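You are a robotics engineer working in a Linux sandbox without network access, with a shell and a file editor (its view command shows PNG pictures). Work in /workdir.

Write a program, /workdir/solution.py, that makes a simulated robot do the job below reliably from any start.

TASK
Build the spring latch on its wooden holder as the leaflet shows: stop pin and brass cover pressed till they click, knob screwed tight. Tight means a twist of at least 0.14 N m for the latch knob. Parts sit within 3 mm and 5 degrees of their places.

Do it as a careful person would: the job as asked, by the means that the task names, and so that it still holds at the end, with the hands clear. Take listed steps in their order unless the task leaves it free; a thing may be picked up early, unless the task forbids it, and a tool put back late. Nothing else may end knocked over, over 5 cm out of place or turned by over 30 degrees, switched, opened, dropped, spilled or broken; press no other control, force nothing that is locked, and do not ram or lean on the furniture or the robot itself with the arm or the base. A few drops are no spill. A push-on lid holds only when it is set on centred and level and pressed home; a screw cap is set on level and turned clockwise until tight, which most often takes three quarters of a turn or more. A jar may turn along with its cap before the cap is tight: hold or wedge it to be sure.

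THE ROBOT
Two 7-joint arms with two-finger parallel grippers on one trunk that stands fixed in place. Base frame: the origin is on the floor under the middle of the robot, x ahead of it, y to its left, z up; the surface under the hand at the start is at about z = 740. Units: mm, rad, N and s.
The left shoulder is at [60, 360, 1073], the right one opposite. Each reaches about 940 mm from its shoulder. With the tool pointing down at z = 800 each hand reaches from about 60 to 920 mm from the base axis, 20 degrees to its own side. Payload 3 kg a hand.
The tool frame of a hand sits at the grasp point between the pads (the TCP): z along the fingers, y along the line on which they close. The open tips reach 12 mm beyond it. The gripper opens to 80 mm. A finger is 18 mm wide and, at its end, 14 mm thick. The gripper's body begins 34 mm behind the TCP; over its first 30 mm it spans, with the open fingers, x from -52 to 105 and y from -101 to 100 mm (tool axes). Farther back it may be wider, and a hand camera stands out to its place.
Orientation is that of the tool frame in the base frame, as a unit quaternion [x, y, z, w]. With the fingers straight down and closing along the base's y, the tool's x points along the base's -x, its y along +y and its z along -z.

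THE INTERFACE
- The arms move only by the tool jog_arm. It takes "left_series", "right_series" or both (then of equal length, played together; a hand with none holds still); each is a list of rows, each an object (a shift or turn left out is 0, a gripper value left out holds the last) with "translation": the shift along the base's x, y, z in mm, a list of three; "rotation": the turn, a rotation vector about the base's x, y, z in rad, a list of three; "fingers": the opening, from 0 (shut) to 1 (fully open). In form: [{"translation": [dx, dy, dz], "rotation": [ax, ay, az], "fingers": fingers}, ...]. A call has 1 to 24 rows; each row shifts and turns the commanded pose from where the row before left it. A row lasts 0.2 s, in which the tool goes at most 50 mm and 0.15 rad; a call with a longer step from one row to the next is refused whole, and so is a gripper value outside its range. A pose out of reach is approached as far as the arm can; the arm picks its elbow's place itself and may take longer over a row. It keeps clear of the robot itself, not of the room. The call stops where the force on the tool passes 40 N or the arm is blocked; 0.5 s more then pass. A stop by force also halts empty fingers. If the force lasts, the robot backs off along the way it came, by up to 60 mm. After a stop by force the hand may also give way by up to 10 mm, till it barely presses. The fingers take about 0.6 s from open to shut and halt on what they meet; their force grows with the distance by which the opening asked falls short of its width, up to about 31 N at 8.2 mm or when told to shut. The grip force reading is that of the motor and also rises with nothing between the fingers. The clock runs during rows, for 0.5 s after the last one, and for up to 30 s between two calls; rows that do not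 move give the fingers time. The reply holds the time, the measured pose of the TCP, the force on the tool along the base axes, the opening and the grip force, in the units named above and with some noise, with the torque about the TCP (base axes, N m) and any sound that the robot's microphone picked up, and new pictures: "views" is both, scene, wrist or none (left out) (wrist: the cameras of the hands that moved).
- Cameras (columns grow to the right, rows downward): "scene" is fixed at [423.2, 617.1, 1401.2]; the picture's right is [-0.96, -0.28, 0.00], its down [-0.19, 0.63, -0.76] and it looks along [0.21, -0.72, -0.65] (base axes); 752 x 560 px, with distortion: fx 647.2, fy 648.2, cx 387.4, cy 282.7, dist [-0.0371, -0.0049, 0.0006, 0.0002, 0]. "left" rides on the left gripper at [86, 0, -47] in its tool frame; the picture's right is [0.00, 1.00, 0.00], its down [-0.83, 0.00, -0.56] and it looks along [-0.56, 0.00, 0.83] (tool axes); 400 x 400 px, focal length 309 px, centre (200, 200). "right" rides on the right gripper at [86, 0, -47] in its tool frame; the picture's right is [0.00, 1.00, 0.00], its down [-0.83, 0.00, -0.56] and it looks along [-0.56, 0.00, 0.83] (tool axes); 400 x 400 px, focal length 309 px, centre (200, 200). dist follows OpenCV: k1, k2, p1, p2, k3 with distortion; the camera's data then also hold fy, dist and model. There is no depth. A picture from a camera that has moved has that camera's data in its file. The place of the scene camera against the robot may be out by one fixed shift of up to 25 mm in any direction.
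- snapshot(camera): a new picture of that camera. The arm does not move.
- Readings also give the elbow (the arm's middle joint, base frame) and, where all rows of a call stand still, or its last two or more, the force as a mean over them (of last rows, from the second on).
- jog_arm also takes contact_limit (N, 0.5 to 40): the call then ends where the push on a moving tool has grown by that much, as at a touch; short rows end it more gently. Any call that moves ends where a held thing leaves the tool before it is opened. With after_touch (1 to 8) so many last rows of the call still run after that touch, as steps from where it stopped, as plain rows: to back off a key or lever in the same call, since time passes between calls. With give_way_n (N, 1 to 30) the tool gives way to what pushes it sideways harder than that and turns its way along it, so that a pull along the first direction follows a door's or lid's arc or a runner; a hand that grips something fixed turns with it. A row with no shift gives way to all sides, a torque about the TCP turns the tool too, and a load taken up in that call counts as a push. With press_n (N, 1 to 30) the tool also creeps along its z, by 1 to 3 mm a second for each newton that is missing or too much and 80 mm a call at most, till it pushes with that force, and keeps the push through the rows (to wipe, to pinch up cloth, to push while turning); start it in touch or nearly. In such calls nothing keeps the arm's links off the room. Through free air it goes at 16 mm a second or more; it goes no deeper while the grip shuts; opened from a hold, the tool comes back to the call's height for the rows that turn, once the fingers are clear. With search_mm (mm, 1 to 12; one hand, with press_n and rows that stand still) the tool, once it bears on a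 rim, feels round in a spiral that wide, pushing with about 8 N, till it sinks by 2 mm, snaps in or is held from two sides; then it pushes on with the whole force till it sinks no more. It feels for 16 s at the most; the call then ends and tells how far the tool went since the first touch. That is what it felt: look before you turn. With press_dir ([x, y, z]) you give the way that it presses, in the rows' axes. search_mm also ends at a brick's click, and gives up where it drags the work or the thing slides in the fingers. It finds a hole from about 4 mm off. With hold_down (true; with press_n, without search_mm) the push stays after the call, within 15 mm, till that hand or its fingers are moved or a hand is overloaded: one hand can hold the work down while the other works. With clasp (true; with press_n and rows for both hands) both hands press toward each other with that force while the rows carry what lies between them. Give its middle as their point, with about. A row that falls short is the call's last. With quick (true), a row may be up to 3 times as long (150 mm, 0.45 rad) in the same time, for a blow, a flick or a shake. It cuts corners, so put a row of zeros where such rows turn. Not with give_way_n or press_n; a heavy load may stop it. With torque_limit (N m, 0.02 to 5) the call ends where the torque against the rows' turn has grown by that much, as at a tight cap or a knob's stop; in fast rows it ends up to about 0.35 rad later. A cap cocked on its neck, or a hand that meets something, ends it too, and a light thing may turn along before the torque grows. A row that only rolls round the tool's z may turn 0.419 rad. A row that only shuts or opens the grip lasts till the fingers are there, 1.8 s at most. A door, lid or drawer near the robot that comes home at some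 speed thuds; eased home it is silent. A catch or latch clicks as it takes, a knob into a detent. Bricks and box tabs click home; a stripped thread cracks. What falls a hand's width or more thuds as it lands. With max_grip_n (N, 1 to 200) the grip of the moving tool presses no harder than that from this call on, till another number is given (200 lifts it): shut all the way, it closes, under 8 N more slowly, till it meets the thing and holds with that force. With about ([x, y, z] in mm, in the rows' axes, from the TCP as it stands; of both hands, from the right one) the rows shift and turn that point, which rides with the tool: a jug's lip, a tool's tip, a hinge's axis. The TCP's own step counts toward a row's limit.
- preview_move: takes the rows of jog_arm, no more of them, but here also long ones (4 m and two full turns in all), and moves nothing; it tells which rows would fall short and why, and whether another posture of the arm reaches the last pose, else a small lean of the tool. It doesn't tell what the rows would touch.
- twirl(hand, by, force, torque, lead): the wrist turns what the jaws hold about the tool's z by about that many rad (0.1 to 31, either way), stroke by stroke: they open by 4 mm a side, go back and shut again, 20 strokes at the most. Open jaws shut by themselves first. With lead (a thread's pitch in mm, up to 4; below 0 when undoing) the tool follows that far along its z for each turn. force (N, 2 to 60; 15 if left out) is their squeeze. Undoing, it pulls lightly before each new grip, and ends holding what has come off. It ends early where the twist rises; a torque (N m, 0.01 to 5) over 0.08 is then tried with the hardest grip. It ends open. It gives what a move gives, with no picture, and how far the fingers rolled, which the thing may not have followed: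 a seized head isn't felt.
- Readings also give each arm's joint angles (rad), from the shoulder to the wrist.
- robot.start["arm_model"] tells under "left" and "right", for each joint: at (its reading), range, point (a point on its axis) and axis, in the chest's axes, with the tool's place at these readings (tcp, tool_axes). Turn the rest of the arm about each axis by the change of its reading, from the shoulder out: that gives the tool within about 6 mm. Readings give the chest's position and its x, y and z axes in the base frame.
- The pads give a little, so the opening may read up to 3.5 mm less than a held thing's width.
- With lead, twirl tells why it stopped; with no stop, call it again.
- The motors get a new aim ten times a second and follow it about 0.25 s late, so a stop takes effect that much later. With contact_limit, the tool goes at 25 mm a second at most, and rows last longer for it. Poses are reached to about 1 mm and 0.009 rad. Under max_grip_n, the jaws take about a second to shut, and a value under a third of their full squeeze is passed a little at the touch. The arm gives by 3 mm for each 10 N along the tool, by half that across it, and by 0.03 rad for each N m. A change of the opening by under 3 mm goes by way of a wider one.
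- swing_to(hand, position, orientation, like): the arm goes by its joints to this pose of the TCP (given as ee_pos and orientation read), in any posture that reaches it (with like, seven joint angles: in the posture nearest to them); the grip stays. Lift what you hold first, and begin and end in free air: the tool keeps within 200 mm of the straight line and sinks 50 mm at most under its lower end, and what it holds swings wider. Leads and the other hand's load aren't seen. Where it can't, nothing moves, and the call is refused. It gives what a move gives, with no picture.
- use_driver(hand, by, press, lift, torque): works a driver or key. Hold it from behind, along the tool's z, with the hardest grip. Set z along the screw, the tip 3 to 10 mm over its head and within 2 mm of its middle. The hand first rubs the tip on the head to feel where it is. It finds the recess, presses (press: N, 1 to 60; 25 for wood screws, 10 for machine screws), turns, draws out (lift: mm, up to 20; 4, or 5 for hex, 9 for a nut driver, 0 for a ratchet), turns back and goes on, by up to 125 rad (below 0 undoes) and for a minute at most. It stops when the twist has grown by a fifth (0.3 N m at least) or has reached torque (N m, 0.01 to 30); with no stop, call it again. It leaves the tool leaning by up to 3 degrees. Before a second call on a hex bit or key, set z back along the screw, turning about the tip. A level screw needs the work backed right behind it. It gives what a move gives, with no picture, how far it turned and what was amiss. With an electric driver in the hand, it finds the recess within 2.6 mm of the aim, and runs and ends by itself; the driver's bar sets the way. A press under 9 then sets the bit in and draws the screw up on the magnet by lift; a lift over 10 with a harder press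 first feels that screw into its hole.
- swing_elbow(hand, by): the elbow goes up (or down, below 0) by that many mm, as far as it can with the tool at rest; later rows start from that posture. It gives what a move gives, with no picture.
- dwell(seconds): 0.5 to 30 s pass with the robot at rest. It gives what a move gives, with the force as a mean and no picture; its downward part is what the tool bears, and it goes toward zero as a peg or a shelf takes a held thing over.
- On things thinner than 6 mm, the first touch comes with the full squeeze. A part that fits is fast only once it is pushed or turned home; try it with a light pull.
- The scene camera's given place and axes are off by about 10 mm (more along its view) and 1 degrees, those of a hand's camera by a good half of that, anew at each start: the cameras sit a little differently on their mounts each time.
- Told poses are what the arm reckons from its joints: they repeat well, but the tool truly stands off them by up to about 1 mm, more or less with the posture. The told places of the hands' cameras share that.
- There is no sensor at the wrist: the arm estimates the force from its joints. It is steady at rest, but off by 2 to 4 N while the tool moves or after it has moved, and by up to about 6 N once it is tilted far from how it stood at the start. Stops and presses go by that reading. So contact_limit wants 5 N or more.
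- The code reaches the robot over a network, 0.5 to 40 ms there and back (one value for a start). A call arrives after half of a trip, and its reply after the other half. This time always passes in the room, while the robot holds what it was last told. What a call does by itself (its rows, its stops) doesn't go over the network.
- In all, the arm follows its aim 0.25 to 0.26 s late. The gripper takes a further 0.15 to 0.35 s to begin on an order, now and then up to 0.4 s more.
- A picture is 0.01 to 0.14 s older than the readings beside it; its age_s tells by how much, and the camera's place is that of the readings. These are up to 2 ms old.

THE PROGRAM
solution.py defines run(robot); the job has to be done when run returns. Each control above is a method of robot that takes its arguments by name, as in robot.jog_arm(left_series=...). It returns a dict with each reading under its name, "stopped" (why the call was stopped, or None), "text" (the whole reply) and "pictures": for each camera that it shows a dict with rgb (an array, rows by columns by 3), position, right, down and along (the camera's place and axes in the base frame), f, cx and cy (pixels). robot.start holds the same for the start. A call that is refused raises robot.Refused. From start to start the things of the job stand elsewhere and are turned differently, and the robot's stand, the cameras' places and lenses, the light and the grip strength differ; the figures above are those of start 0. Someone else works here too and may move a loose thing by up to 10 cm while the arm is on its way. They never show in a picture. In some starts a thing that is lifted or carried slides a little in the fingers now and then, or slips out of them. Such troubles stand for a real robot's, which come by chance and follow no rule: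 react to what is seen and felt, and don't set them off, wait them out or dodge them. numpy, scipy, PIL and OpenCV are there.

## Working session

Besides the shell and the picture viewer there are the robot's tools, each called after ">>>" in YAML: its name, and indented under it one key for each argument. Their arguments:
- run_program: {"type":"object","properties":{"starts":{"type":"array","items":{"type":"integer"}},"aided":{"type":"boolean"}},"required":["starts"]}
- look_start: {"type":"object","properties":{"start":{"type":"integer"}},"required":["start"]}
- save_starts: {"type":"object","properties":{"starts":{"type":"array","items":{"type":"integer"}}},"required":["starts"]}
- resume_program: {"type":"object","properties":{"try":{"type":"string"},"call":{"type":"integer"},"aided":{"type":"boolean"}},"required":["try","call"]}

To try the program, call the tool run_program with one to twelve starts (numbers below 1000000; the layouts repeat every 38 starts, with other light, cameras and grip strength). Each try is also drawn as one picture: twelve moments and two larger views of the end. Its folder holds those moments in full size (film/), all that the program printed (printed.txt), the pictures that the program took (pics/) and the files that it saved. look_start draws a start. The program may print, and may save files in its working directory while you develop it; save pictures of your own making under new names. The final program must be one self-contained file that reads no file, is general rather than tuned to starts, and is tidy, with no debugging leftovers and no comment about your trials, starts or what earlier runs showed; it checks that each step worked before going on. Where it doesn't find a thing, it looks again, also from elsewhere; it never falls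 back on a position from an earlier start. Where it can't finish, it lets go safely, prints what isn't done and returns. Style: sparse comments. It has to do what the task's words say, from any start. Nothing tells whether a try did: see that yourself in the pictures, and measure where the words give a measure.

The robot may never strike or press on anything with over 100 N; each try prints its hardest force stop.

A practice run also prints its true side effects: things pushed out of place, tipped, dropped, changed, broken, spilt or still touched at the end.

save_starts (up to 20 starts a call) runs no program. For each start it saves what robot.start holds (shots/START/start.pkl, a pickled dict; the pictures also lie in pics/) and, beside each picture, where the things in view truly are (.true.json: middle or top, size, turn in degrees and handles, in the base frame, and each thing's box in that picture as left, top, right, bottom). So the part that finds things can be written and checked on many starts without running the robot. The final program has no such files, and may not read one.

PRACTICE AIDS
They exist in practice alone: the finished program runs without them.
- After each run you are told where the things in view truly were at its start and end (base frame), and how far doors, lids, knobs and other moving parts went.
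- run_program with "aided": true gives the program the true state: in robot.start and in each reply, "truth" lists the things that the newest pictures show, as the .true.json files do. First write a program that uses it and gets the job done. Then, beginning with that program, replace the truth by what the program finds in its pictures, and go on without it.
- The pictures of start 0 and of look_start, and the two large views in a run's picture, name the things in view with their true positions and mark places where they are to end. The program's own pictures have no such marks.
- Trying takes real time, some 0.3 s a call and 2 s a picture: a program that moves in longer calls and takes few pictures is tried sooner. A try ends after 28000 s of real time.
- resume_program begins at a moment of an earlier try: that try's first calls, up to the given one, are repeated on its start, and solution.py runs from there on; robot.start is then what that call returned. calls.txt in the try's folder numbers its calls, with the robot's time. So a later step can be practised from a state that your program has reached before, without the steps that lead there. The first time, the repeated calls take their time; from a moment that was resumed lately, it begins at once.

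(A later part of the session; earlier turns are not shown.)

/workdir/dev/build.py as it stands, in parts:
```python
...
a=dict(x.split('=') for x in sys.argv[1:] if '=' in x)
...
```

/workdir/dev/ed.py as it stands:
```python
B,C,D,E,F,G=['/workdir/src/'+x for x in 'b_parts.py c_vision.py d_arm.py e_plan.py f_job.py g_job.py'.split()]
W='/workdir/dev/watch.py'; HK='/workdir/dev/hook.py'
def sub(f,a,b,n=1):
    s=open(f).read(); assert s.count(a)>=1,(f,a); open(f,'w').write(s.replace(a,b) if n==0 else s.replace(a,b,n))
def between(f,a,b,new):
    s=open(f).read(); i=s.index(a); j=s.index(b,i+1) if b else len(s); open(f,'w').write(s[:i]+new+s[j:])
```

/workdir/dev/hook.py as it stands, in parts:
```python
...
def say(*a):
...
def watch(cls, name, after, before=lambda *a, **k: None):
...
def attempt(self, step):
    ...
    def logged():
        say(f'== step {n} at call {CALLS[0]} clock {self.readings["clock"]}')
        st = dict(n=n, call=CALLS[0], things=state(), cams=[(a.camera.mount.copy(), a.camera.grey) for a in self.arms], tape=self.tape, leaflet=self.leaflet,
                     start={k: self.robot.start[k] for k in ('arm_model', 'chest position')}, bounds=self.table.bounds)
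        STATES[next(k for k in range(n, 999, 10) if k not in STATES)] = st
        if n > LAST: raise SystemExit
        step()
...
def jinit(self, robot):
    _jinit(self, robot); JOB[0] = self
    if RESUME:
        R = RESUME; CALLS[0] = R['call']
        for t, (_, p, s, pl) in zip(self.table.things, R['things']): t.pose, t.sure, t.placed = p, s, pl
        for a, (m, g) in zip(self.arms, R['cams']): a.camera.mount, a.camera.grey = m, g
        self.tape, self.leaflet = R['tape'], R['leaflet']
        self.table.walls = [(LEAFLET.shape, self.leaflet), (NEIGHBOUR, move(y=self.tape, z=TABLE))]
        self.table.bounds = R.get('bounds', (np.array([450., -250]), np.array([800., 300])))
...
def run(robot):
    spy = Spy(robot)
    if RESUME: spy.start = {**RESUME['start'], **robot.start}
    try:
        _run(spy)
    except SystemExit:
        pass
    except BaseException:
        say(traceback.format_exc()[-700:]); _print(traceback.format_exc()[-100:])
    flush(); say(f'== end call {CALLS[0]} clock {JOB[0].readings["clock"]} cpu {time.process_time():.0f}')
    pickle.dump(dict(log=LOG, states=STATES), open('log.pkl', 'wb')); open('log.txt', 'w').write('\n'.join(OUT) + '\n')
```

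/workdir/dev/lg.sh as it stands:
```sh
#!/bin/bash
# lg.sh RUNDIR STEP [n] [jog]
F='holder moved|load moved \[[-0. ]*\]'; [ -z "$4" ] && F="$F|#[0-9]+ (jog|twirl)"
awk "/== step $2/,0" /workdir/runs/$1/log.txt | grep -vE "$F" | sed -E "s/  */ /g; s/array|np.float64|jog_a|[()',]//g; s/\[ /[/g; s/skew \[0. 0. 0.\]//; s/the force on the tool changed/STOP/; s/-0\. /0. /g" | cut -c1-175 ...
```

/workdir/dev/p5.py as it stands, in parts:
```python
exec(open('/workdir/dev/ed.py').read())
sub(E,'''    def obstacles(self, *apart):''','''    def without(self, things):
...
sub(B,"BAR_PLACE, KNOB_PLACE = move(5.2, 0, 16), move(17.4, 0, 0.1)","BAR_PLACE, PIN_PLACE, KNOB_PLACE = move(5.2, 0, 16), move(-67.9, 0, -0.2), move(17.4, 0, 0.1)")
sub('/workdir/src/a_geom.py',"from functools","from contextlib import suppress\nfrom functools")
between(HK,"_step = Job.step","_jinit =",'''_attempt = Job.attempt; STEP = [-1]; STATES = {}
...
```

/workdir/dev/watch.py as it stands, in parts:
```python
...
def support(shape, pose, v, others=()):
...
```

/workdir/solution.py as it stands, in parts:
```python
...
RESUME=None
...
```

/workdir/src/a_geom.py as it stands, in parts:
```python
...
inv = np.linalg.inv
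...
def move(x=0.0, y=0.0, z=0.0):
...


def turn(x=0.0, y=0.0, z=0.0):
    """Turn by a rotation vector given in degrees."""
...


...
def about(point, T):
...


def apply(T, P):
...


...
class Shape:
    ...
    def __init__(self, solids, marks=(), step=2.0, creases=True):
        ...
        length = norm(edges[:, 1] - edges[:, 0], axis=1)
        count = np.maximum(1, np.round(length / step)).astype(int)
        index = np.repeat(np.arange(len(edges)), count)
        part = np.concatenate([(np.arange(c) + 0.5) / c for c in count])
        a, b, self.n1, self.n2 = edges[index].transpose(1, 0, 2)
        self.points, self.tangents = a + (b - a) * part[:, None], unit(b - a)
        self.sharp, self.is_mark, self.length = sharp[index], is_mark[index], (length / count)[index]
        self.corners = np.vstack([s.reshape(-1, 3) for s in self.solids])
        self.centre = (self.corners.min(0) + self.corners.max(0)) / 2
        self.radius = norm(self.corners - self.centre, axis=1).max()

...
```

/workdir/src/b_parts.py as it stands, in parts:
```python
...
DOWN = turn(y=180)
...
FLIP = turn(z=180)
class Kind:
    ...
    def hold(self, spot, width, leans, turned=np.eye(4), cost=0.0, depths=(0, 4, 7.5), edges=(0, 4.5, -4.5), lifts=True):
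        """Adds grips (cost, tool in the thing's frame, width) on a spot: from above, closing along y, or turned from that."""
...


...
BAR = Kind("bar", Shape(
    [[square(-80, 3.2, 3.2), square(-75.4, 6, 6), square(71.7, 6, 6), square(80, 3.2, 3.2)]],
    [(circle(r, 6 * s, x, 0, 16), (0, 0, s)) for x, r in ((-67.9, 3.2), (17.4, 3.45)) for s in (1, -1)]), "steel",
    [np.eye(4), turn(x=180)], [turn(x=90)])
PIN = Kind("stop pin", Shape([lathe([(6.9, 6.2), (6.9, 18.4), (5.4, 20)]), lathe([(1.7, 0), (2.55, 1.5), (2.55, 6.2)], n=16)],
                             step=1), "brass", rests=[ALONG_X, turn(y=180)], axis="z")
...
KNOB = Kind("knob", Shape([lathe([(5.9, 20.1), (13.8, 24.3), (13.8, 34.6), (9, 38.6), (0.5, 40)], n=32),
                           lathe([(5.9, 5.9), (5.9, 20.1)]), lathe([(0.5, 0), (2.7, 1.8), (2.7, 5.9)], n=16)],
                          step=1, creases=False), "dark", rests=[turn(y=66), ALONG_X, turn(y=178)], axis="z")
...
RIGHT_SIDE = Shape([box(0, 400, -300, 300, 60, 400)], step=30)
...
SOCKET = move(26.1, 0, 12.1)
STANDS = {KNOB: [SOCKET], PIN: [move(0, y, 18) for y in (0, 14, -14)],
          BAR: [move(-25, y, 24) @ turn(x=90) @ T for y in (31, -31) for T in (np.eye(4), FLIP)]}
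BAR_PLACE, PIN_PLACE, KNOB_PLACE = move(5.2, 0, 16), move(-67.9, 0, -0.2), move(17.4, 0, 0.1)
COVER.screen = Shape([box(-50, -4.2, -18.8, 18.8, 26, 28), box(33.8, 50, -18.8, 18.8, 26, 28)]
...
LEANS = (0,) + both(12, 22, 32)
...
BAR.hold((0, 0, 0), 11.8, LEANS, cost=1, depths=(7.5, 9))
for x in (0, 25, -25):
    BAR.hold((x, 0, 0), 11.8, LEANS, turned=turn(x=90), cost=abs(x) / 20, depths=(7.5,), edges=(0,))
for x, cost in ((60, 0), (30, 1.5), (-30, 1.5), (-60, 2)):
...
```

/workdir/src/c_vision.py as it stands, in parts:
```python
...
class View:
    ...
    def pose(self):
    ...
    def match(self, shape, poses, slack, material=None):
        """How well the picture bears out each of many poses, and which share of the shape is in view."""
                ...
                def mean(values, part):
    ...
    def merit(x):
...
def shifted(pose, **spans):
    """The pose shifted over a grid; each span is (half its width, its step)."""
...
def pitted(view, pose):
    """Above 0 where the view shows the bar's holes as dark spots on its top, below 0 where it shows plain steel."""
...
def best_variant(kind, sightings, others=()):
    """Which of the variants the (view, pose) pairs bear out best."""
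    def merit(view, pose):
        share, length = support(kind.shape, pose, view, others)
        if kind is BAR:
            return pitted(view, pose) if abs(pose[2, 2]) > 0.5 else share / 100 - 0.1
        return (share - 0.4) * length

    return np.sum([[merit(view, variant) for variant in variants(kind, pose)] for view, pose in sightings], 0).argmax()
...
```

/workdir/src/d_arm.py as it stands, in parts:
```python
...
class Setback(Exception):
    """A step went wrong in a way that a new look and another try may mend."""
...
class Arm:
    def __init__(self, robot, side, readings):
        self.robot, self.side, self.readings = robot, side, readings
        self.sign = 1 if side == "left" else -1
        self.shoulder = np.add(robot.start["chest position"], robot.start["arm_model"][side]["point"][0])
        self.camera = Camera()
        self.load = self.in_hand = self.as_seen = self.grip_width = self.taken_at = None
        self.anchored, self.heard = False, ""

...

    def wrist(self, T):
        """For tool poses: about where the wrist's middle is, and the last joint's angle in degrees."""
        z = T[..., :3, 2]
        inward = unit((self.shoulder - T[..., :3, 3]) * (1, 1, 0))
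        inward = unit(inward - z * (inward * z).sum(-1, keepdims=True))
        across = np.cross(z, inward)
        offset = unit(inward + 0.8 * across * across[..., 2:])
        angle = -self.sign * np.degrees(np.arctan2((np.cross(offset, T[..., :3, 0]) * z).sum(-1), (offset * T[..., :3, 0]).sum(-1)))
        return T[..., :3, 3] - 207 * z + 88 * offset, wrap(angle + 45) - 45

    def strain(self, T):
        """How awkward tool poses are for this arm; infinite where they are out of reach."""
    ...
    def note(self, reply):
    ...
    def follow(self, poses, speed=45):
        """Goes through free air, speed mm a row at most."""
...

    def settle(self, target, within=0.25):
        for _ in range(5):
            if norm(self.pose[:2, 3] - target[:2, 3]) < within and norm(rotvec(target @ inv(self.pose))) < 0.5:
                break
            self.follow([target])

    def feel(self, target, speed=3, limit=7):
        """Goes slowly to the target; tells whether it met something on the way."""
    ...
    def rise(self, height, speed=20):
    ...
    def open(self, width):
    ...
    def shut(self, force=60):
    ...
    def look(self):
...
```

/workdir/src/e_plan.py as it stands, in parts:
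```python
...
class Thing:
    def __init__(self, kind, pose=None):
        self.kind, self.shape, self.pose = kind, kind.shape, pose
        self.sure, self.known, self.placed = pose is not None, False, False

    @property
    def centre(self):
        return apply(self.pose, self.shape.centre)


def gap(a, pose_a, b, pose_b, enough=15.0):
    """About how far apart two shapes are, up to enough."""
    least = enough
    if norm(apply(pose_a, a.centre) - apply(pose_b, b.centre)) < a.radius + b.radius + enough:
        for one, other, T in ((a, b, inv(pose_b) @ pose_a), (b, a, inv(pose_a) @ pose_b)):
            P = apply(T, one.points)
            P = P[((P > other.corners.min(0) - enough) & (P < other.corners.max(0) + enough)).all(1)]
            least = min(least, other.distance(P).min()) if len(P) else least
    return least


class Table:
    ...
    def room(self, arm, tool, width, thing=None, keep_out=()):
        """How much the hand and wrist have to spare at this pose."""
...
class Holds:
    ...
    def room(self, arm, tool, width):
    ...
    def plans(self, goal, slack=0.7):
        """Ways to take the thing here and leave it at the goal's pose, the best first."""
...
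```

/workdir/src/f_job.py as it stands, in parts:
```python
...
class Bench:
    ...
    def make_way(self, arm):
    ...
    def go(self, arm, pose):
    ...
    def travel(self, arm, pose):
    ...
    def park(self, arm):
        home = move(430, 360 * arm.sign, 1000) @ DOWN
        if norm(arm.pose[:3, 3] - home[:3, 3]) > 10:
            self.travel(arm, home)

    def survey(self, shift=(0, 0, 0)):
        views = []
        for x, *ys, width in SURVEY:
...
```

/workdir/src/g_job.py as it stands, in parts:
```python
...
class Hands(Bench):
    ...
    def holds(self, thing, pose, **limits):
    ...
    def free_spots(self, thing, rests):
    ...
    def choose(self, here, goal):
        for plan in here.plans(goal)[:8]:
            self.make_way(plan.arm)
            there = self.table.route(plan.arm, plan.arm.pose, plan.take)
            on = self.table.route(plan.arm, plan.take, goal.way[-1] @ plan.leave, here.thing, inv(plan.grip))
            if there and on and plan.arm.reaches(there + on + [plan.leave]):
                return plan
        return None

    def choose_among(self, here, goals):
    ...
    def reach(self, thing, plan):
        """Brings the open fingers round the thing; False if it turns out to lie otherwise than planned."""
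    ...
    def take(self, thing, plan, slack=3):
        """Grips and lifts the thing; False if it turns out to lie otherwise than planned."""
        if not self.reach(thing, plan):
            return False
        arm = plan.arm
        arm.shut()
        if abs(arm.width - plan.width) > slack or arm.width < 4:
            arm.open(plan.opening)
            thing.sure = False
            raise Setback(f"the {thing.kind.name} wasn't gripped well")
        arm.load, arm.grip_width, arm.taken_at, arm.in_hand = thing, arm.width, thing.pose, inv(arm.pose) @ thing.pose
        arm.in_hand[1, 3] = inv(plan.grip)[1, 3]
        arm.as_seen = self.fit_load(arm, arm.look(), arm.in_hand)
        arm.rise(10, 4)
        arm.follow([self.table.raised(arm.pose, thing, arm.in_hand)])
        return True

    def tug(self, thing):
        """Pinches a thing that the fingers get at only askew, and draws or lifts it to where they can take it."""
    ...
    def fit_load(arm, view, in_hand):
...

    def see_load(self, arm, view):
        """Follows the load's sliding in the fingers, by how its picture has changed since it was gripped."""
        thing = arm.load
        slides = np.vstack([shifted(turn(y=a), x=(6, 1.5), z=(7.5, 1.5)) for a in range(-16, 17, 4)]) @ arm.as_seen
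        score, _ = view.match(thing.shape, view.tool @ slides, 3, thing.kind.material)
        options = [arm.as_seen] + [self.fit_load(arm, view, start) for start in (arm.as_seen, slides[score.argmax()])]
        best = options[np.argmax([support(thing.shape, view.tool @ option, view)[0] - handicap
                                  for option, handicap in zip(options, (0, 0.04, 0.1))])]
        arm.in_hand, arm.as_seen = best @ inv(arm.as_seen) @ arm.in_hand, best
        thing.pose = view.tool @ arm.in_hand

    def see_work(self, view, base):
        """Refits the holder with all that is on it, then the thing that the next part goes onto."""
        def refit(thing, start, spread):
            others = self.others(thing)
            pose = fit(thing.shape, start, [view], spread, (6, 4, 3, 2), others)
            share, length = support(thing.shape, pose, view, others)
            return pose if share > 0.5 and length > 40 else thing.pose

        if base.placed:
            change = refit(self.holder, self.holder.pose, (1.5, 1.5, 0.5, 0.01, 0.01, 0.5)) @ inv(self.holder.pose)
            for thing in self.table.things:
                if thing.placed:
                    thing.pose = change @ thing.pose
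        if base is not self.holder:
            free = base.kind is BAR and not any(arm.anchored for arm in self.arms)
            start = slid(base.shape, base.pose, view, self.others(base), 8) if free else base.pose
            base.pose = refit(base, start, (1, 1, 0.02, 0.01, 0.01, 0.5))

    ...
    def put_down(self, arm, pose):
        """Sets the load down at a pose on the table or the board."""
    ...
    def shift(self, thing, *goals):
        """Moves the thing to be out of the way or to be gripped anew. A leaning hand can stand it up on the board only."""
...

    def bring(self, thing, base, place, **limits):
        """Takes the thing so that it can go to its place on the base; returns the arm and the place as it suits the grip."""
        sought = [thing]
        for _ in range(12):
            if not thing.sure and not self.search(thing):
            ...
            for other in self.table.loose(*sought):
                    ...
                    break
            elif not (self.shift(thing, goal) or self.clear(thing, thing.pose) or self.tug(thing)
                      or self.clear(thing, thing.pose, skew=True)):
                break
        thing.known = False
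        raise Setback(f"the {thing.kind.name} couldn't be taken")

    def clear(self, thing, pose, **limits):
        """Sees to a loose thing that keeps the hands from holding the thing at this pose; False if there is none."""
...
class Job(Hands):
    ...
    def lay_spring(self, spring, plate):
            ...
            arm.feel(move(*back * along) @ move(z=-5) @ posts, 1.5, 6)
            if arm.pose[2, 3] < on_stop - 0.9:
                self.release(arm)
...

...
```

```bash
cd /workdir && cp -r src src_040 && cat > /tmp/e.py <<'EOF'
exec(open('/workdir/dev/ed.py').read())
sub(D,'''    def wrist(self, T):''','''    @property
    def wound(self):
        """Whether the shoulder has crept round towards the end of its range."""
        return abs(self.readings[self.side + "_joint angles"][0]) > 1.6

    def wrist(self, T):''')
sub(D,'''    def settle(self, target, within=0.25):''','''    def unwind(self):
        position, orientation = (self.readings[self.side + name] for name in ("_ee_pos", "_orientation"))
        with suppress(self.robot.Refused):
            self.note(self.robot.swing_to(hand=self.side, position=position, orientation=orientation,
                                          like=self.robot.start[self.side + "_joint angles"]))

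    def settle(self, target, within=0.25):''')
sub(F,'''            self.travel(arm, home)
''','''            self.travel(arm, home)
        if arm.wound:
            arm.unwind()
''')
sub(G,'''            self.make_way(plan.arm)
            there =''','''            self.make_way(plan.arm)
            if plan.arm.wound:
                self.park(plan.arm)
            there =''')
sub(G,'on_stop - 0.9','on_stop - 1.8')
sub(E,'P = apply(T, one.points)','P = apply(T, one.probes)')
sub('/workdir/src/a_geom.py','''        self.centre = (self.corners''','''        self.probes = np.vstack([self.points, [s.mean((0, 1)) for s in self.solids]])
        self.centre = (self.corners''')
sub(HK,'''say(f'== step {n} at call {CALLS[0]} clock {self.readings["clock"]}')''','''say(f'== step {n} at call {CALLS[0]} clock {self.readings["clock"]}', *[np.array(self.readings[s + '_joint angles'][:3]) for s in ('left', 'right')])''')
sub(HK,'''('arm_model', 'chest position')''','''('arm_model', 'chest position', 'left_joint angles', 'right_joint angles')''')
sub(HK,'''spy.start = {**RESUME['start'], **robot.start}''','''spy.start = {**RESUME['start'], **robot.start}''')
sub(HK,'''self.tape, self.leaflet = R['tape'], R['leaflet']''','''self.tape, self.leaflet = R['tape'], R['leaflet']
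        robot.start.update({'left_joint angles': [0.215, 0.058, 0.106, 2.002, -0.007, 1.082, 0.325], 'right_joint angles': [0.122, -0.206, 0.119, 2.292, 0.028, 1.056, 0.225]})''')
open(W,'a').write('''watch(Arm, 'unwind', lambda b, r, a: say('  NOTE unwind', a.side, np.array(b), np.array(a.readings[a.side + '_joint angles']), a.pose[:3, 3]), lambda a: a.readings[a.side + '_joint angles'])
''')
EOF
python /tmp/e.py; python dev/build.py resume=040_start3:14 last=4
```

```text
try 040_start3 call 329
```

>>> resume_program:
  try: "040_start3"
  call: 329
  aided: true

```text
start 3: the program ran to its end; ended at 745 s after 160 calls; force stops 0; side effects: none; picture: runs/041_start3/film.png
truly, at the start (base frame, mm): latch plate middle [706.0, 158.0, 749.0], turned -106.0 degrees; nylon guide middle [574.0, 128.0, 753.0], turned 89.0 degrees; nylon guide middle [535.0, 61.0, 753.0], turned 79.0 degrees; coil spring middle [766.0, 277.0, 751.0], turned 160.0 degrees; latch bar middle [472.0, 172.0, 746.0], turned -90.0 degrees; brass cover middle [489.0, 15.0, 754.0], turned -4.0 degrees; latch knob middle [715.0, -82.0, 760.0], turned -170.0 degrees; stop pin middle [507.0, 142.0, 750.0], turned 46.0 degrees; rubber buffer middle [590.0, 349.0, 769.0], turned -90.0 degrees; nylon wheel middle [498.0, 350.0, 749.0], turned -90.0 degrees; rubber buffer middle [590.0, 401.0, 769.0], turned -90.0 degrees; axle washer middle [640.0, 349.0, 770.0], turned -90.0 degrees; axle washer middle [640.0, 401.0, 770.0], turned -90.0 degrees; knob board middle [520.0, -215.0, 749.0], turned -90.0 degrees; brass bush middle [690.0, 349.0, 773.0], turned -90.0 degrees; nylon wheel middle [490.0, 445.0, 749.0], turned -90.0 degrees
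truly, at the end (base frame, mm): latch plate middle [656.0, -19.0, 769.0], turned -90.0 degrees; nylon guide middle [656.0, -61.0, 776.0], turned -90.0 degrees; nylon guide middle [655.0, 23.0, 776.0], turned 90.0 degrees; coil spring middle [656.0, -10.0, 776.0], turned -90.0 degrees; latch bar middle [472.0, 172.0, 746.0], turned -90.0 degrees; brass cover middle [489.0, 15.0, 754.0], turned -4.0 degrees; latch knob middle [729.0, -153.0, 760.0], turned -173.0 degrees; stop pin middle [507.0, 142.0, 750.0], turned 46.0 degrees; knob board middle [520.0, -215.0, 749.0], turned -90.0 degrees; leaflet middle [917.0, 25.0, 873.0], turned -90.0 degrees; nylon wheel middle [498.0, 350.0, 749.0], turned -90.0 degrees; nylon wheel middle [490.0, 445.0, 749.0], turned -90.0 degrees; rubber buffer middle [590.0, 349.0, 769.0], turned -90.0 degrees; axle board middle [665.0, 375.0, 756.0], turned -90.0 degrees
```

```bash
cd /workdir && dev/lg.sh 041_start3 4 22
```

```text
== step 4 at call 329 clock 527.9 [0.5 1.2 0.4] [1.1 -0.9 -1.1]
 stock spring:[809 -66 751]
 inspect spring True [810.6 -67.1 751. ] tilt 180 v2 tip 0 res [0.83 811 -67 751]
 plan spring [810.6 -67.1 751. ] tilt 180 None
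 plan spring [810.6 -67.1 751. ] tilt 180 6.5 right lean [-0.1 -15. ] [0. 0.] yaw 0 90 open 57.5  at [0.  5.3 5.3] to [509.1 -74.6 758.5]
 SETBACK #365 the spring wasnt gripped well
== step 4 at call 367 clock 589.1 [-0.1 -0.4 0.1] [2.8 -1.6 -1.7]
 stock spring:[812 -67 751]
 inspect spring True [813.4 -68. 752.9] tilt 5 v7 tip 5 res [0.77 813 -68 753]
 plan spring [813.4 -68. 752.9] tilt 5 6.9 right lean [-4.4 -14.9] [0. -0.] yaw 2 90 open 57.5  at [0.  -4.5 7.5] to [509.1 -79.1 758.5]
 take spring True moved [0.5 0.2 -0.1 3.9] rates [0.64 0.56]
 v11 load moved [-0.5 -0.2 1. -0.2 0.2 0.5] rate 0.59
 shift spring True [509.1 -74.6 751. ]
 stock spring:[509 -80 751]
 inspect spring True [507.8 -80.4 751. ] tilt 180 v14 tip 0 res [0.9 508 -80 751]
 plan spring [507.8 -80.4 751. ] tilt 180 3.1 right lean [0. 0.] [0.2 0. ] yaw 1 90 open 33.6  at [0.  0.  8.5] to [655.2 -8.3 783.5]
 take spring True moved [-1. -0.2 0. -0.2] rates [0.87 0.78]
 v18 load moved [-1.9 0. -2.9 0. -9. 0.1] rate 0.76
 hover leave [-1.4 0.8 39.9]
 SETBACK #450 the spring didnt go in
== step 4 at call 457 clock 709.9 [-0.1 -0.4 0.1] [0.9 0.5 -0.3]
 plan spring [506.8 -80.6 751. ] tilt 0 3.1 right lean [0. 0.] [0.2 0. ] yaw 1 90 open 33.6  at [0.  0.  8.5] to [655.1 -9.1 782.7]
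```

```bash
cd /workdir && dev/lg.sh 041_start3 4 80 j | tail -28 | cut -c1-130; python dev/show.py 041_start3 "[17,18,19,20]" 4 1
```

```text
 inspect spring True [507.8 -80.4 751. ] tilt 180 v14 tip 0 res [0.9 508 -80 751]
 plan spring [507.8 -80.4 751. ] tilt 180 3.1 right lean [0. 0.] [0.2 0. ] yaw 1 90 open 33.6  at [0.  0.  8.5] to [655.2 -8.3 783
 #411  r {contac: 7} [61.1 -147.4 18.8] F [-0.9 0.2 0.4] w 33.2 
 #412  r {max_gr: 60} [61.2 -147.4 18.8] F [-0.1 0.8 0. ] w 21.2 
 take spring True moved [-1. -0.2 0. -0.2] rates [0.87 0.78]
 v18 load moved [-1.9 0. -2.9 0. -9. 0.1] rate 0.76
 hover leave [-1.4 0.8 39.9]
 #427  r {contac: 6} [-1.8 1. 47.5] F [0.5 0. 0.5] w 21.2 STOP
 #429  r {contac: 6} [-10.8 0.8 49.7] F [1.9 -0.2 -0.7] w 21.2 STOP
 #435  r {contac: 6} [-10.1 1.5 47. ] F [0.5 0.1 -1.9] w 21.2 STOP
 #442  r {contac: 6} [-10.1 1.2 47.2] F [0. 0.5 0. ] w 21.2 STOP
 #449  r {contac: 6} [-9.3 0.8 47.2] F [1.1 0. -0.1] w 21.2 STOP
 SETBACK #450 the spring didnt go in
 #455  r {contac: 6} [60.4 -149.3 22.9] F [-0.3 1.2 -1. ] w 21.2 STOP
== step 4 at call 457 clock 709.9 [-0.1 -0.4 0.1] [0.9 0.5 -0.3]
 plan spring [506.8 -80.6 751. ] tilt 0 3.1 right lean [0. 0.] [0.2 0. ] yaw 1 90 open 33.6  at [0.  0.  8.5] to [655.1 -9.1 782.7
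 #464  r {contac: 7} [60.7 -147.7 19.6] F [-0.2 0.1 0.1] w 34.0 
 #465  r {max_gr: 60} [60.7 -147.8 19.6] F [-0.1 0.7 0. ] w 21.2 
 take spring True moved [-0.2 0.2 0. 1.1] rates [0.84 0.77]
 v25 load moved [0. 0. -0.1 0. 1.1 -0.1] rate 0.85
 hover leave [-3.3 0.6 42.4]
 #478  r {contac: 6} [-2.5 0.8 47.4] F [-0.4 -0.1 -0.1] w 21.2 STOP
 #480  r {contac: 6} [-11. 0.1 49.8] F [0.3 -0.3 -0.8] w 21.2 STOP
 #486  r {contac: 6} [-9.7 0.2 44.1] F [0.6 0.4 2.9] w 21.2 
 VERIFY v26 spring [-1.1 -0.1 1.6 0. 0.6 0.5] sup 0.71 431
 cpu 14
== step 5 at call 489 clock 745.4 [-0.1 -0.4 0.1] [0.6 0.8 0. ]
== end call 489 clock 745.4 cpu 14
```

View /workdir/dev/v.png

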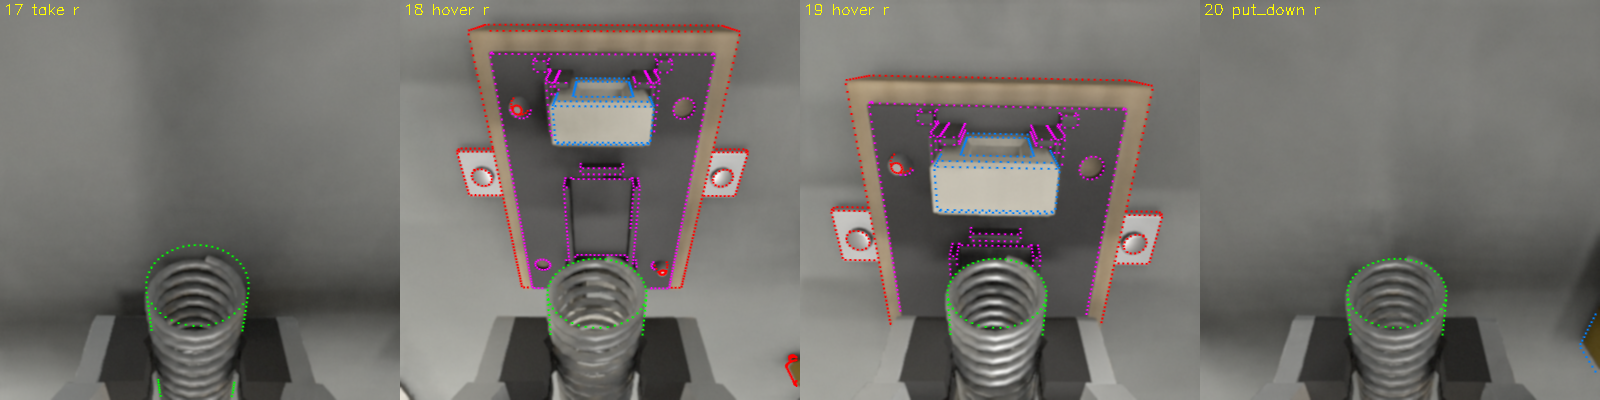

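```bash
cd /workdir && cat > /tmp/e.py <<'EOF'
exec(open('/workdir/dev/ed.py').read())
# posture
sub(D,'''        """Whether the shoulder has crept round towards the end of its range."""
        return abs(self.readings[self.side + "_joint angles"][0]) > 1.6
''','''        """Whether the upper arm has crept round, which shortens the reach."""
        return abs(self.readings[self.side + "_joint angles"][2]) > 0.8
''')
sub(G,'''        for plan in here.plans(goal)[:8]:
            self.make_way(plan.arm)
            if plan.arm.wound:
''','''        for plan, afresh in itertools.product(here.plans(goal)[:8], (False, True)):
            self.make_way(plan.arm)
            if afresh:
''')
# load
sub(D,'self.load = self.in_hand = self.as_seen = self.grip_width = self.taken_at = None','self.load = self.in_hand = self.as_seen = self.as_gripped = self.grip_width = self.taken_at = None')
between(G,'''        arm.load, arm.grip_width, arm.taken_at, arm.in_hand = thing''','''        arm.rise(10, 4)''','''        in_hand = inv(arm.pose) @ thing.pose
        in_hand[1, 3] = inv(plan.grip)[1, 3]
        self.note_load(arm, thing, in_hand, thing.pose)
''')
between(G,'''    def see_load(self, arm, view):''','''    def see_work''','''    def note_load(self, arm, thing, in_hand, taken_at):
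        view = arm.look()
        arm.load, arm.grip_width, arm.in_hand, arm.taken_at = thing, arm.width, in_hand, taken_at
        arm.as_seen = self.fit_load(arm, view, in_hand)
        arm.as_gripped = view, arm.as_seen, in_hand

    def see_load(self, arm, view):
        """Follows the load's sliding in the fingers, by how its picture has changed since it was gripped."""
        def clearest(view, options, handicaps):
            return options[np.argmax([support(thing.shape, view.tool @ T, view)[0] for T in options] - np.array(handicaps))]

        thing, (first, at_first, in_hand) = arm.load, arm.as_gripped
        slides = np.vstack([shifted(turn(y=a), x=(6, 1.5), z=(7.5, 1.5)) for a in range(-16, 17, 4)]) @ arm.as_seen
        score, _ = view.match(thing.shape, view.tool @ slides, 3, thing.kind.material)
        options = [arm.as_seen] + [self.fit_load(arm, view, start) for start in (arm.as_seen, slides[score.argmax()])]
        arm.as_seen = clearest(view, options, (0, 0.04, 0.1))
        at_first = clearest(first, [at_first, self.fit_load(arm, first, arm.as_seen)], (0, 0.02))
        arm.in_hand = arm.as_seen @ inv(at_first) @ in_hand
        thing.pose = view.tool @ arm.in_hand

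''')
# bar
sub(C,'else share / 100 - 0.1','else -0.1')
sub(C,'''        share, length = support(kind.shape, pose, view, others)
        if kind is BAR:
            return pitted(view, pose) if abs(pose[2, 2]) > 0.5 else -0.1
''','''        if kind is BAR:
            return pitted(view, pose) if abs(pose[2, 2]) > 0.5 else -0.1
        share, length = support(kind.shape, pose, view, others)
''')
between(B,'STANDS = {','BAR_PLACE, PIN_PLACE','''STANDS = {KNOB: [SOCKET], PIN: [move(0, y, 18) for y in (0, 14, -14)]}
MEETING = move(520, 0, 930)
''')
sub(B,'''for x in (0, 25, -25):
    BAR.hold((x, 0, 0), 11.8, LEANS, turned=turn(x=90), cost=abs(x) / 20,''','''for x in (0, 25, -25, 60, -60):
    BAR.hold((x, 0, 0), 11.8, LEANS[:5], turned=turn(x=90), cost=abs(x) / 20,''')
sub(G,'''    def bring(self, thing, base, place, **limits):''','''    def hand_over(self, bar):
        """Rights a bar that lies on its side: the right hand takes it from the left one by its other pair of faces."""
        left, right = self.arms
        side_up, grip = MEETING @ turn(x=90), move(62) @ FLIP @ DOWN @ turn(y=-12) @ move(z=-7)
        goals = [self.holds(bar, side_up @ T, only=left, keep_out=[(RIGHT_SIDE, move(z=-40) @ MEETING)]) for T in (np.eye(4), FLIP)]
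        plan = self.choose_among(self.holds(bar, bar.pose), goals)
        spot = next((pose for pose in self.free_spots(bar, BAR.rests[:1])
                     if right.strain(pose @ grip) < 2.5 and self.table.room(right, pose @ grip, 24, bar) > 5), None)
        if not plan or spot is None:
            return self.shift(bar, *goals)
        if self.take(bar, plan):
            roll = about(MEETING[:3, 3], turn(x=-45))
            self.go(left, roll @ plan.leave)
            right.open(60)
            self.travel(right, roll @ side_up @ grip @ move(z=-50))
            met = right.feel(roll @ side_up @ grip)
            right.shut()
            if met or abs(right.width - plan.width) > 3:
                right.open(60)
                right.follow([right.pose @ move(z=-50)])
                raise Setback("the bar wasn't handed over")
            left.open(40)
            self.note_load(right, bar, inv(grip), spot)
            left.follow([left.pose @ move(z=-50)], 20)
            self.put_down(right, spot)
            bar.sure = False
        return True

    def bring(self, thing, base, place, **limits):''')
sub(G,'''            elif not (self.shift(thing, goal) or self.clear(thing, thing.pose) or self.tug(thing)
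                      or self.clear(thing, thing.pose, skew=True)):
                break
''','''            elif thing.kind is BAR and abs(thing.pose[2, 2]) < 0.5 and self.hand_over(thing):
                continue
            elif not (self.shift(thing, goal) or self.clear(thing, thing.pose) or self.tug(thing)
                      or self.clear(thing, thing.pose, skew=True)):
                break
''')
open(W,'a').write('''watch(Job, 'hand_over', lambda b, r, J, t: say('  NOTE hand_over', r, t.centre))
''')
EOF
python /tmp/e.py; cat dev/g1.py; grep -nE "^== step 5|NOTE drop bar|inspect bar" runs/040_start{11,12,20}/log.txt | cut -c1-170 | awk -F: '{c[$1]++; if (c[$1]<6) print}'
```

```text
exec(open('/workdir/dev/show.py').read().split("if __name__")[0])
import re
def lay(s):
    L=open('/workdir/dev/lay.txt').read().split('\n'); i=next(k for k,l in enumerate(L) if l.startswith(f'{s%38} scene')); out=[]
    for l in L[i+1:]:
        if not l.startswith(' '): break
        m=re.match(r'\s*(.*?) (\[.*?\]) (\[.*?\]) (\S+) (\S+)',l)
        if m: out.append((m[1],np.array(eval(m[2])),float(m[4]),float(m[5])))
    return out
runs/040_start11/log.txt:164:== step 5 at call 447 clock 730.1
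runs/040_start11/log.txt:166:  inspect bar True [494.9 314.7 746. ] tilt 0 v118 tip 0 res [(0.79, 495, 315, 746)]
runs/040_start11/log.txt:187:  NOTE drop bar [  7. -37.]
runs/040_start11/log.txt:189:== step 5 at call 514 clock 842.0
runs/040_start11/log.txt:191:  inspect bar True [622.4 114.  746. ] tilt 90 v135 tip 0 res [(0.71, 622, 114, 746), (0.75, 622, 114, 746)]
runs/040_start12/log.txt:132:== step 5 at call 367 clock 658.2
runs/040_start12/log.txt:137:  NOTE drop bar [-54. -27.]
runs/040_start12/log.txt:139:== step 5 at call 387 clock 680.4
runs/040_start12/log.txt:141:  inspect bar True [702.6  46.  762.7] tilt 88 v104 tip 14 res [(0.71, 703, 47, 763), (0.75, 703, 46, 763)]
runs/040_start12/log.txt:150:  inspect bar False [ 832.8 -359.7  746. ] tilt False v111 tip False res [(0.32, 850, -365, 747)]
runs/040_start20/log.txt:118:== step 5 at call 337 clock 564.4
runs/040_start20/log.txt:120:  inspect bar True [507.9 -11.9 747.4] tilt 176 v86 tip 4 res [(0.76, 508, -12, 747)]
runs/040_start20/log.txt:135:  inspect bar True [518.6 -14.2 746. ] tilt 0 v99 tip 0 res [(0.83, 519, -14, 746)]
runs/040_start20/log.txt:140:  NOTE drop bar [-54.  11.]
runs/040_start20/log.txt:142:== step 5 at call 411 clock 678.1
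```

```bash
cd /workdir && dev/lg.sh 040_start12 5 22 | tail -17; python dev/build.py resume=040_start11:15 last=5
```

```text
== step 5 at call 387 clock 680.4
 stock bar:[708 54 746]
 inspect bar True [702.6 46. 762.7] tilt 88 v104 tip 14 res [0.71 703 47 763 0.75 703 46 763]
 plan bar [702.6 46. 762.7] tilt 88 4.9 right lean [13.5 -0.4] [0. 0.] yaw 81 90 open 23.8  at [0.  -7.5 0. ] to [651.  -240.1 771.5]
 take bar True moved [-2.1 0.6 -0.3 0. ] rates [0.83 0.8]
 v108 load moved [-0.2 0. 0.4 0. -2.3 0.1] rate 0.47
 shift bar True [651. -240.1 764. ]
 stock bar:None
 inspect bar False [832.8 -359.7 746. ] tilt False v111 tip False res [0.32 850 -365 747]
 inspect bar True [645.2 -242.3 746. ] tilt 90 v113 tip 0 res [0.71 645 -242 746]
 plan bar [645.2 -242.3 746. ] tilt 90 None
 plan bar [645.2 -242.3 746. ] tilt 90 None
 plan bar [645.2 -242.3 746. ] tilt 90 None
 plan bar [645.2 -242.3 746. ] tilt 90 None
 plan bar [645.2 -242.3 746. ] tilt 90 None
 shift bar False [645.2 -242.3 746. ]
 plan bar [645.2 -242.3 746. ] tilt 90 None
try 040_start11 call 514
```

>>> resume_program:
  try: "040_start11"
  call: 514

```text
start 11: the program ran to its end; ended at 1385 s after 290 calls; force stops 0; side effects: none; picture: runs/042_start11/film.png
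truly, at the start (base frame, mm): latch plate middle [729.0, 268.0, 749.0], turned 56.0 degrees; nylon guide middle [812.0, 133.0, 753.0], turned 125.0 degrees; nylon guide middle [651.0, 51.0, 753.0], turned 32.0 degrees; coil spring middle [591.0, 78.0, 751.0], turned -93.0 degrees; latch bar middle [495.0, 316.0, 746.0], turned 106.0 degrees; brass cover middle [700.0, -46.0, 754.0], turned 2.0 degrees; latch knob middle [606.0, 280.0, 760.0], turned 89.0 degrees; stop pin middle [820.0, -189.0, 750.0], turned -162.0 degrees; knob board middle [570.0, -115.0, 749.0], turned -90.0 degrees; nylon wheel middle [548.0, 450.0, 749.0], turned -90.0 degrees; rubber buffer middle [640.0, 449.0, 769.0], turned -90.0 degrees; nylon wheel middle [540.0, 545.0, 749.0], turned -90.0 degrees; rubber buffer middle [640.0, 501.0, 769.0], turned -90.0 degrees; axle washer middle [690.0, 449.0, 770.0], turned -90.0 degrees; axle washer middle [690.0, 501.0, 770.0], turned -90.0 degrees; brass bush middle [740.0, 449.0, 773.0], turned -90.0 degrees
truly, at the end (base frame, mm): latch plate middle [704.0, 81.0, 769.0], turned -90.0 degrees; nylon guide middle [705.0, 39.0, 776.0], turned 90.0 degrees; nylon guide middle [704.0, 123.0, 776.0], turned 90.0 degrees; coil spring middle [705.0, 91.0, 776.0], turned 91.0 degrees; latch bar middle [705.0, 75.0, 776.0], turned -90.0 degrees; brass cover middle [550.0, 15.0, 754.0], turned 0.0 degrees; latch knob middle [606.0, 280.0, 760.0], turned 89.0 degrees; stop pin middle [820.0, -189.0, 750.0], turned -162.0 degrees; knob board middle [570.0, -115.0, 749.0], turned -90.0 degrees; leaflet middle [992.0, 140.0, 873.0], turned -84.0 degrees; axle board middle [715.0, 475.0, 756.0], turned -90.0 degrees; brass bush middle [740.0, 501.0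, 773.0], turned -90.0 degrees
```

```bash
cd /workdir && dev/lg.sh 042_start11 5 60 j | cut -c1-150; grep -c . runs/042_start11/log.txt
```

```text
== step 5 at call 514 clock 842.0 [-0.4 -0.5 0.4] [0.3 0.9 0.3]
 stock bar:[623 109 746]
 inspect bar True [622.4 113.8 746. ] tilt 90 v3 tip 0 res [0.73 622 114 746 0.77 622 114 746]
 plan bar [622.4 113.8 746. ] tilt 90 None
 plan bar [622.4 113.8 746. ] tilt 90 5.1 left lean [0. 0.] [0. -0.] yaw -80 0 open 23.8  at [-60.  -7.5 0. ] to [460.  0.  937.5]
 take bar False moved [0.9 0. 0.2 0. ] rates [0.88 0.83]
 NOTE hand_over True [622.8 113. 745.9]
 plan bar [622.8 113. 745.9] tilt 0 4.5 right lean [0. 0.] [0.1 0. ] yaw 100 90 open 17.8  at [60.  0.  7.5] to [704.6 14.5 781.9]
 take bar False moved [-1.1 -0.2 0. 0. ] rates [0.83]
 plan bar [622.4 114.1 745.9] tilt 90 None
 plan bar [622.4 114.1 745.9] tilt 90 5.1 left lean [0. 0.] [0. -0.] yaw -80 0 open 23.8  at [-60.  -7.5 0. ] to [460.  0.  937.5]
 take bar False moved [1. 0. 0.2 0.1] rates [0.89 0.89]
 NOTE hand_over True [622.8 113.1 745.9]
 plan bar [622.8 113.1 745.9] tilt 0 4.5 right lean [0. 0.] [0.1 0. ] yaw 100 90 open 17.8  at [60.  0.  7.5] to [704.6 14.5 781.9]
 take bar False moved [-1. 0. 0. -0.1] rates [0.83]
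 plan bar [622.6 114. 745.8] tilt 90 None
 plan bar [622.6 114. 745.8] tilt 90 5.1 left lean [0. 0.] [0. -0.] yaw -80 0 open 23.8  at [-60.  -7.5 0. ] to [460.  0.  937.5]
 take bar False moved [1. 0. -0.1 0. ] rates [0.9 0.84]
 NOTE hand_over True [622.7 113. 745.8]
 plan bar [622.7 113. 745.8] tilt 0 4.6 right lean [0. 0.] [0.1 0. ] yaw 100 90 open 17.8  at [60.  0.  7.5] to [704.6 14.5 781.9]
 take bar False moved [-1.1 0.1 0. 0. ] rates [0.83]
 plan bar [622.6 114.1 745.8] tilt 90 None
 plan bar [622.6 114.1 745.8] tilt 90 5.1 left lean [0. 0.] [0. -0.] yaw -80 0 open 23.8  at [-60.  -7.5 0. ] to [460.  0.  937.5]
 take bar False moved [1. 0. -0.1 0.1] rates [0.89 0.88]
 NOTE hand_over True [622.7 113.1 745.7]
 plan bar [622.7 113.1 745.7] tilt 0 4.6 right lean [0. 0.] [0.1 0. ] yaw 100 90 open 17.8  at [60.  0.  7.5] to [704.6 14.5 781.9]
 take bar False moved [-0.8 0. 0. -0.1] rates [0.83]
 plan bar [622.6 113.9 745.7] tilt 90 None
 plan bar [622.6 113.9 745.7] tilt 90 5.1 left lean [0. 0.] [0. -0.] yaw -80 0 open 23.8  at [-60.  -7.5 0. ] to [460.  0.  937.5]
 take bar False moved [1. 0. 0. 0.1] rates [0.9 0.89]
 NOTE hand_over True [622.8 112.9 745.7]
 plan bar [622.8 112.9 745.7] tilt 0 4.6 right lean [0. 0.] [0.1 0. ] yaw 100 90 open 17.8  at [60.  0.  7.5] to [704.6 14.5 781.9]
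 take bar False moved [-1.4 0. 0. -0.1] rates [0.83]
 plan bar [622.5 114.3 745.7] tilt 90 None
 plan bar [622.5 114.3 745.7] tilt 90 5.1 left lean [0. 0.] [0. -0.] yaw -80 0 open 23.8  at [-60.  -7.5 0. ] to [460.  0.  937.5]
 take bar False moved [1.5 0. 0. 0.1] rates [0.9 0.91]
 NOTE hand_over True [622.8 112.8 745.6]
 plan bar [622.8 112.8 745.6] tilt 0 4.6 right lean [0. 0.] [0.1 0. ] yaw 100 90 open 17.8  at [60.  0.  7.5] to [704.6 14.5 781.9]
 take bar False moved [-1.3 -0.1 0. -0.1] rates [0.83]
 SETBACK #596 the bar couldnt be taken
== step 5 at call 598 clock 993.1 [-0.5 -0.5 0.5] [0.3 0.9 0.5]
 plan bar [622.4 114.1 745.6] tilt 90 None
 inspect bar True [622.5 113.9 745.9] tilt 90 v24 tip 0 res [0.72 622 114 746 0.76 622 114 746]
 plan bar [622.5 113.9 745.9] tilt 90 None
 plan bar [622.5 113.9 745.9] tilt 90 5.1 left lean [0. 0.] [0. -0.] yaw -80 0 open 23.8  at [-60.  -7.5 0. ] to [460.  0.  937.5]
 take bar False moved [1.2 0. 0. 0. ] rates [0.87 0.85]
 NOTE hand_over True [622.7 112.8 745.9]
 plan bar [622.7 112.8 745.9] tilt 0 4.5 right lean [0. 0.] [0.1 0. ] yaw 100 90 open 17.8  at [60.  0.  7.5] to [704.6 14.5 781.9]
 take bar False moved [-1. 0. 0. -0.1] rates [0.83]
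 plan bar [622.5 113.7 745.9] tilt 90 None
 plan bar [622.5 113.7 745.9] tilt 90 5.1 left lean [0. 0.] [0. -0.] yaw -80 0 open 23.8  at [-60.  -7.5 0. ] to [460.  0.  937.5]
 take bar False moved [0.8 0. 0.1 0. ] rates [0.88]
 NOTE hand_over True [622.7 113. 745.9]
 plan bar [622.7 113. 745.9] tilt 0 4.5 right lean [0. 0.] [0.1 0. ] yaw 100 90 open 17.8  at [60.  0.  7.5] to [704.6 14.5 781.9]
 take bar False moved [-0.8 0. 0. 0. ] rates [0.83]
 plan bar [622.6 113.8 745.9] tilt 90 None
 plan bar [622.6 113.8 745.9] tilt 90 5.1 left lean [0. 0.] [0. -0.] yaw -80 0 open 23.8  at [-60.  -7.5 0. ] to [460.  0.  937.5]
 take bar False moved [1. 0. -0.1 0. ] rates [0.89]
 NOTE hand_over True [622.7 112.8 745.8]
 plan bar [622.7 112.8 745.8] tilt 0 4.5 right lean [0. 0.] [0.1 0. ] yaw 100 90 open 17.8  at [60.  0.  7.5] to [704.6 14.5 781.9]
138
```

```bash
cd /workdir && python dev/show.py 042_start11 "[1,2,4,5,6]" 5 0.8 plain; dev/lg.sh 042_start11 5 200 j | tail -22 | cut -c1-150
```

```text
 NOTE unwind left [-0.9 -0.7 0.9 2.7 0.7 1.1 -0.5] [-0.5 -0.5 0.5 2.7 0.3 0.9 -0.2] [429.1 359.6 1000.5]
 v59 load moved [0. 0.2 0. 0. 0. 0. ] rate 0.31
 #765  r {contac: 6} [-73. -210. 14.] F [-0.1 0.3 -0.9] w 11.9 
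 NOTE hand_over True [549.1 184.4 746. ]
 #769 swing r {positi: [429.7 -360.6 1000.1] orient: [-0.001 1.0 0.002 0.001] like: [0.122 -0.206 0.119 2.292 0.028 1.056 0.225]} [439.8 -276.1 260.9]
 NOTE unwind right [0.8 -0.6 -0.8 2.7 -0.6 1. 0.4] [-0.3 -0.5 0.3 2.7 0.2 0.9 -0.1] [429.5 -360.8 1000.3]
 stock bar:[550 184 746]
 inspect bar True [550.2 183.6 746. ] tilt 180 v63 tip 0 res [0.7 550 185 747 0.8 550 184 746]
 plan bar [550.2 183.6 746. ] tilt 180 2.6 right lean [0. -0.] [0.1 0. ] yaw 30 90 open 23.8  at [60.  0.  7.5] to [704.6 14.5 781.9]
 #786  r {contac: 7} [-74.4 -206.4 13.2] F [-0.4 -0.2 -0.8] w 23.9 
 #787  r {max_gr: 60} [-74.5 -206.5 13.1] F [0.6 -0.6 -0.9] w 11.9 
 take bar True moved [0.2 -0.1 0. 0. ] rates [0.86 0.92]
 hover leave [194.7 -0.3 43.1]
 #797  r {contac: 15} [173. -0.5 43.3] F [-0.6 -0.3 -1.8] w 11.9 
 #798  r {contac: 15} [163.8 0.3 42.5] F [0. 0.6 -0.5] w 11.9 
 #799  r {contac: 15} [129.8 -0.8 42.6] F [0.7 0. 0.3] w 11.9 
 #800  r {contac: 15} [95.2 0.2 43. ] F [-0.8 -0.4 -0.1] w 11.9 
 #801  r {contac: 15} [64.4 -0.3 42.6] F [2. 0. 3.2] w 11.9 
 VERIFY v69 bar [0.3 0.1 0.5 -0.4 -0.4 0. ] sup 0.91 372
 cpu 35
== step 6 at call 804 clock 1384.9 [-0.8 -0.6 0.8] [0.1 1.1 0.6]
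== end call 804 clock 1384.9 cpu 36
```

View /workdir/dev/v.png

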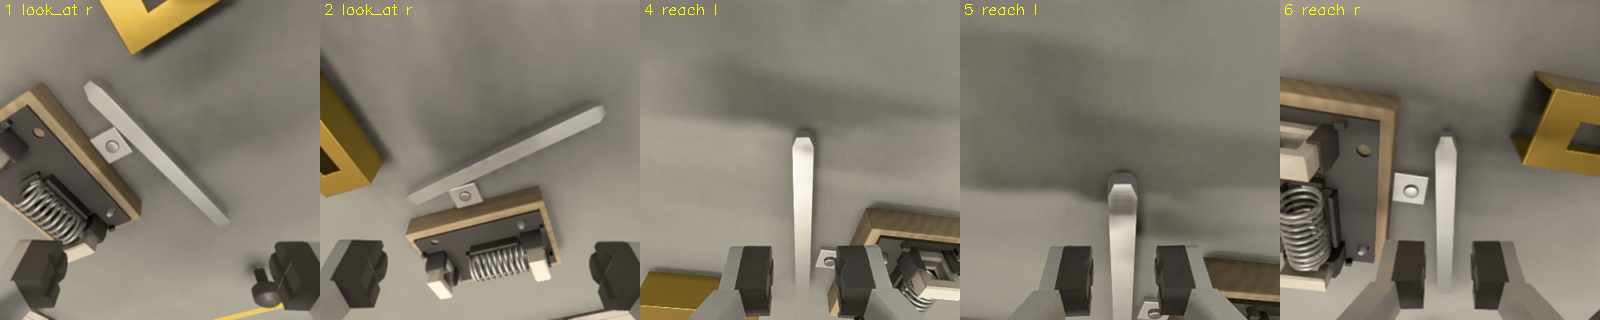

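```bash
cd /workdir && cat > /tmp/e.py <<'EOF'
exec(open('/workdir/dev/ed.py').read())
sub(C,'''    def merit(view, pose):
        if kind is BAR:
            return pitted(view, pose) if abs(pose[2, 2]) > 0.5 else -0.1
''','''    def merit(view, pose):
        if kind is BAR:
            return pitted(view, pose) if abs(pose[2, 2]) > 0.5 else -0.1 if abs(sightings[0][1][2, 2]) > 0.5 else 0.05
''')
between(D,'''    @property
    def wound(self):''','''    def wrist(self, T):''','')
sub(D,'''    def unwind(self):
''','''    def unwind(self):
        """The upper arm creeps round as the hand moves about, which shortens the reach; this sets it back."""
''')
sub(F,'''        if arm.wound:
            arm.unwind()
''','')
sub(G,'''                self.park(plan.arm)
''','''                self.park(plan.arm)
                plan.arm.unwind()
''')
EOF
python /tmp/e.py;  dev/lg.sh 042_start11 5 200 j | tail -36 | head -15 | cut -c1-150; python dev/show.py 042_start11 "[56,57,58,59]" 4 0.8
```

```text
 plan bar [550.5 185. 745.9] tilt 90 None
 plan bar [550.5 185. 745.9] tilt 90 5.3 left lean [0. 0.] [0. -0.] yaw -150 0 open 23.8  at [-60.  -7.5 0. ] to [460.  0.  937.5]
 take bar False moved [0.4 0.1 0.5 0.1] rates [0.84 0.86]
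 NOTE hand_over True [550.4 184.4 745.9]
 plan bar [550.4 184.4 745.9] tilt 0 2.6 right lean [0. 0.] [0.1 0. ] yaw 30 90 open 23.8  at [60.  0.  7.5] to [704.6 14.5 781.9]
 take bar False moved [-0.4 -0.2 0. -0.1] rates [0.85]
 plan bar [550.6 184.7 745.9] tilt 90 None
 plan bar [550.6 184.7 745.9] tilt 90 5.3 left lean [0. 0.] [0. -0.] yaw -150 0 open 23.8  at [-60.  -7.5 0. ] to [460.  0.  937.5]
 #745  l {contac: 7} [-134.6 -102.1 12. ] F [0.3 -0.9 -0.4] w 23.6 
 #746  l {max_gr: 60} [-134.8 -102.1 12.1] F [0.4 -0.9 -0.7] w 11.9 
 take bar True moved [0.5 0.1 0.1 0. ] rates [0.86 0.93]
 #755  r {contac: 7} [84.1 -120.8 194.1] F [1.5 0.7 -1.2] w 60.1 
 #756  r {max_gr: 60} [84.2 -120.8 194.1] F [1.5 0.6 -1.6] w 11.9 
 #762 swing l {positi: [429.2 359.8 1000.1] orient: [0.003 1.0 0.0 -0.002] like: [0.215 0.058 0.106 2.002 -0.007 1.082 0.325]} [-280.6 -275.8 259.3] F
 NOTE unwind left [-0.9 -0.7 0.9 2.7 0.7 1.1 -0.5] [-0.5 -0.5 0.5 2.7 0.3 0.9 -0.2] [429.1 359.6 1000.5]
```

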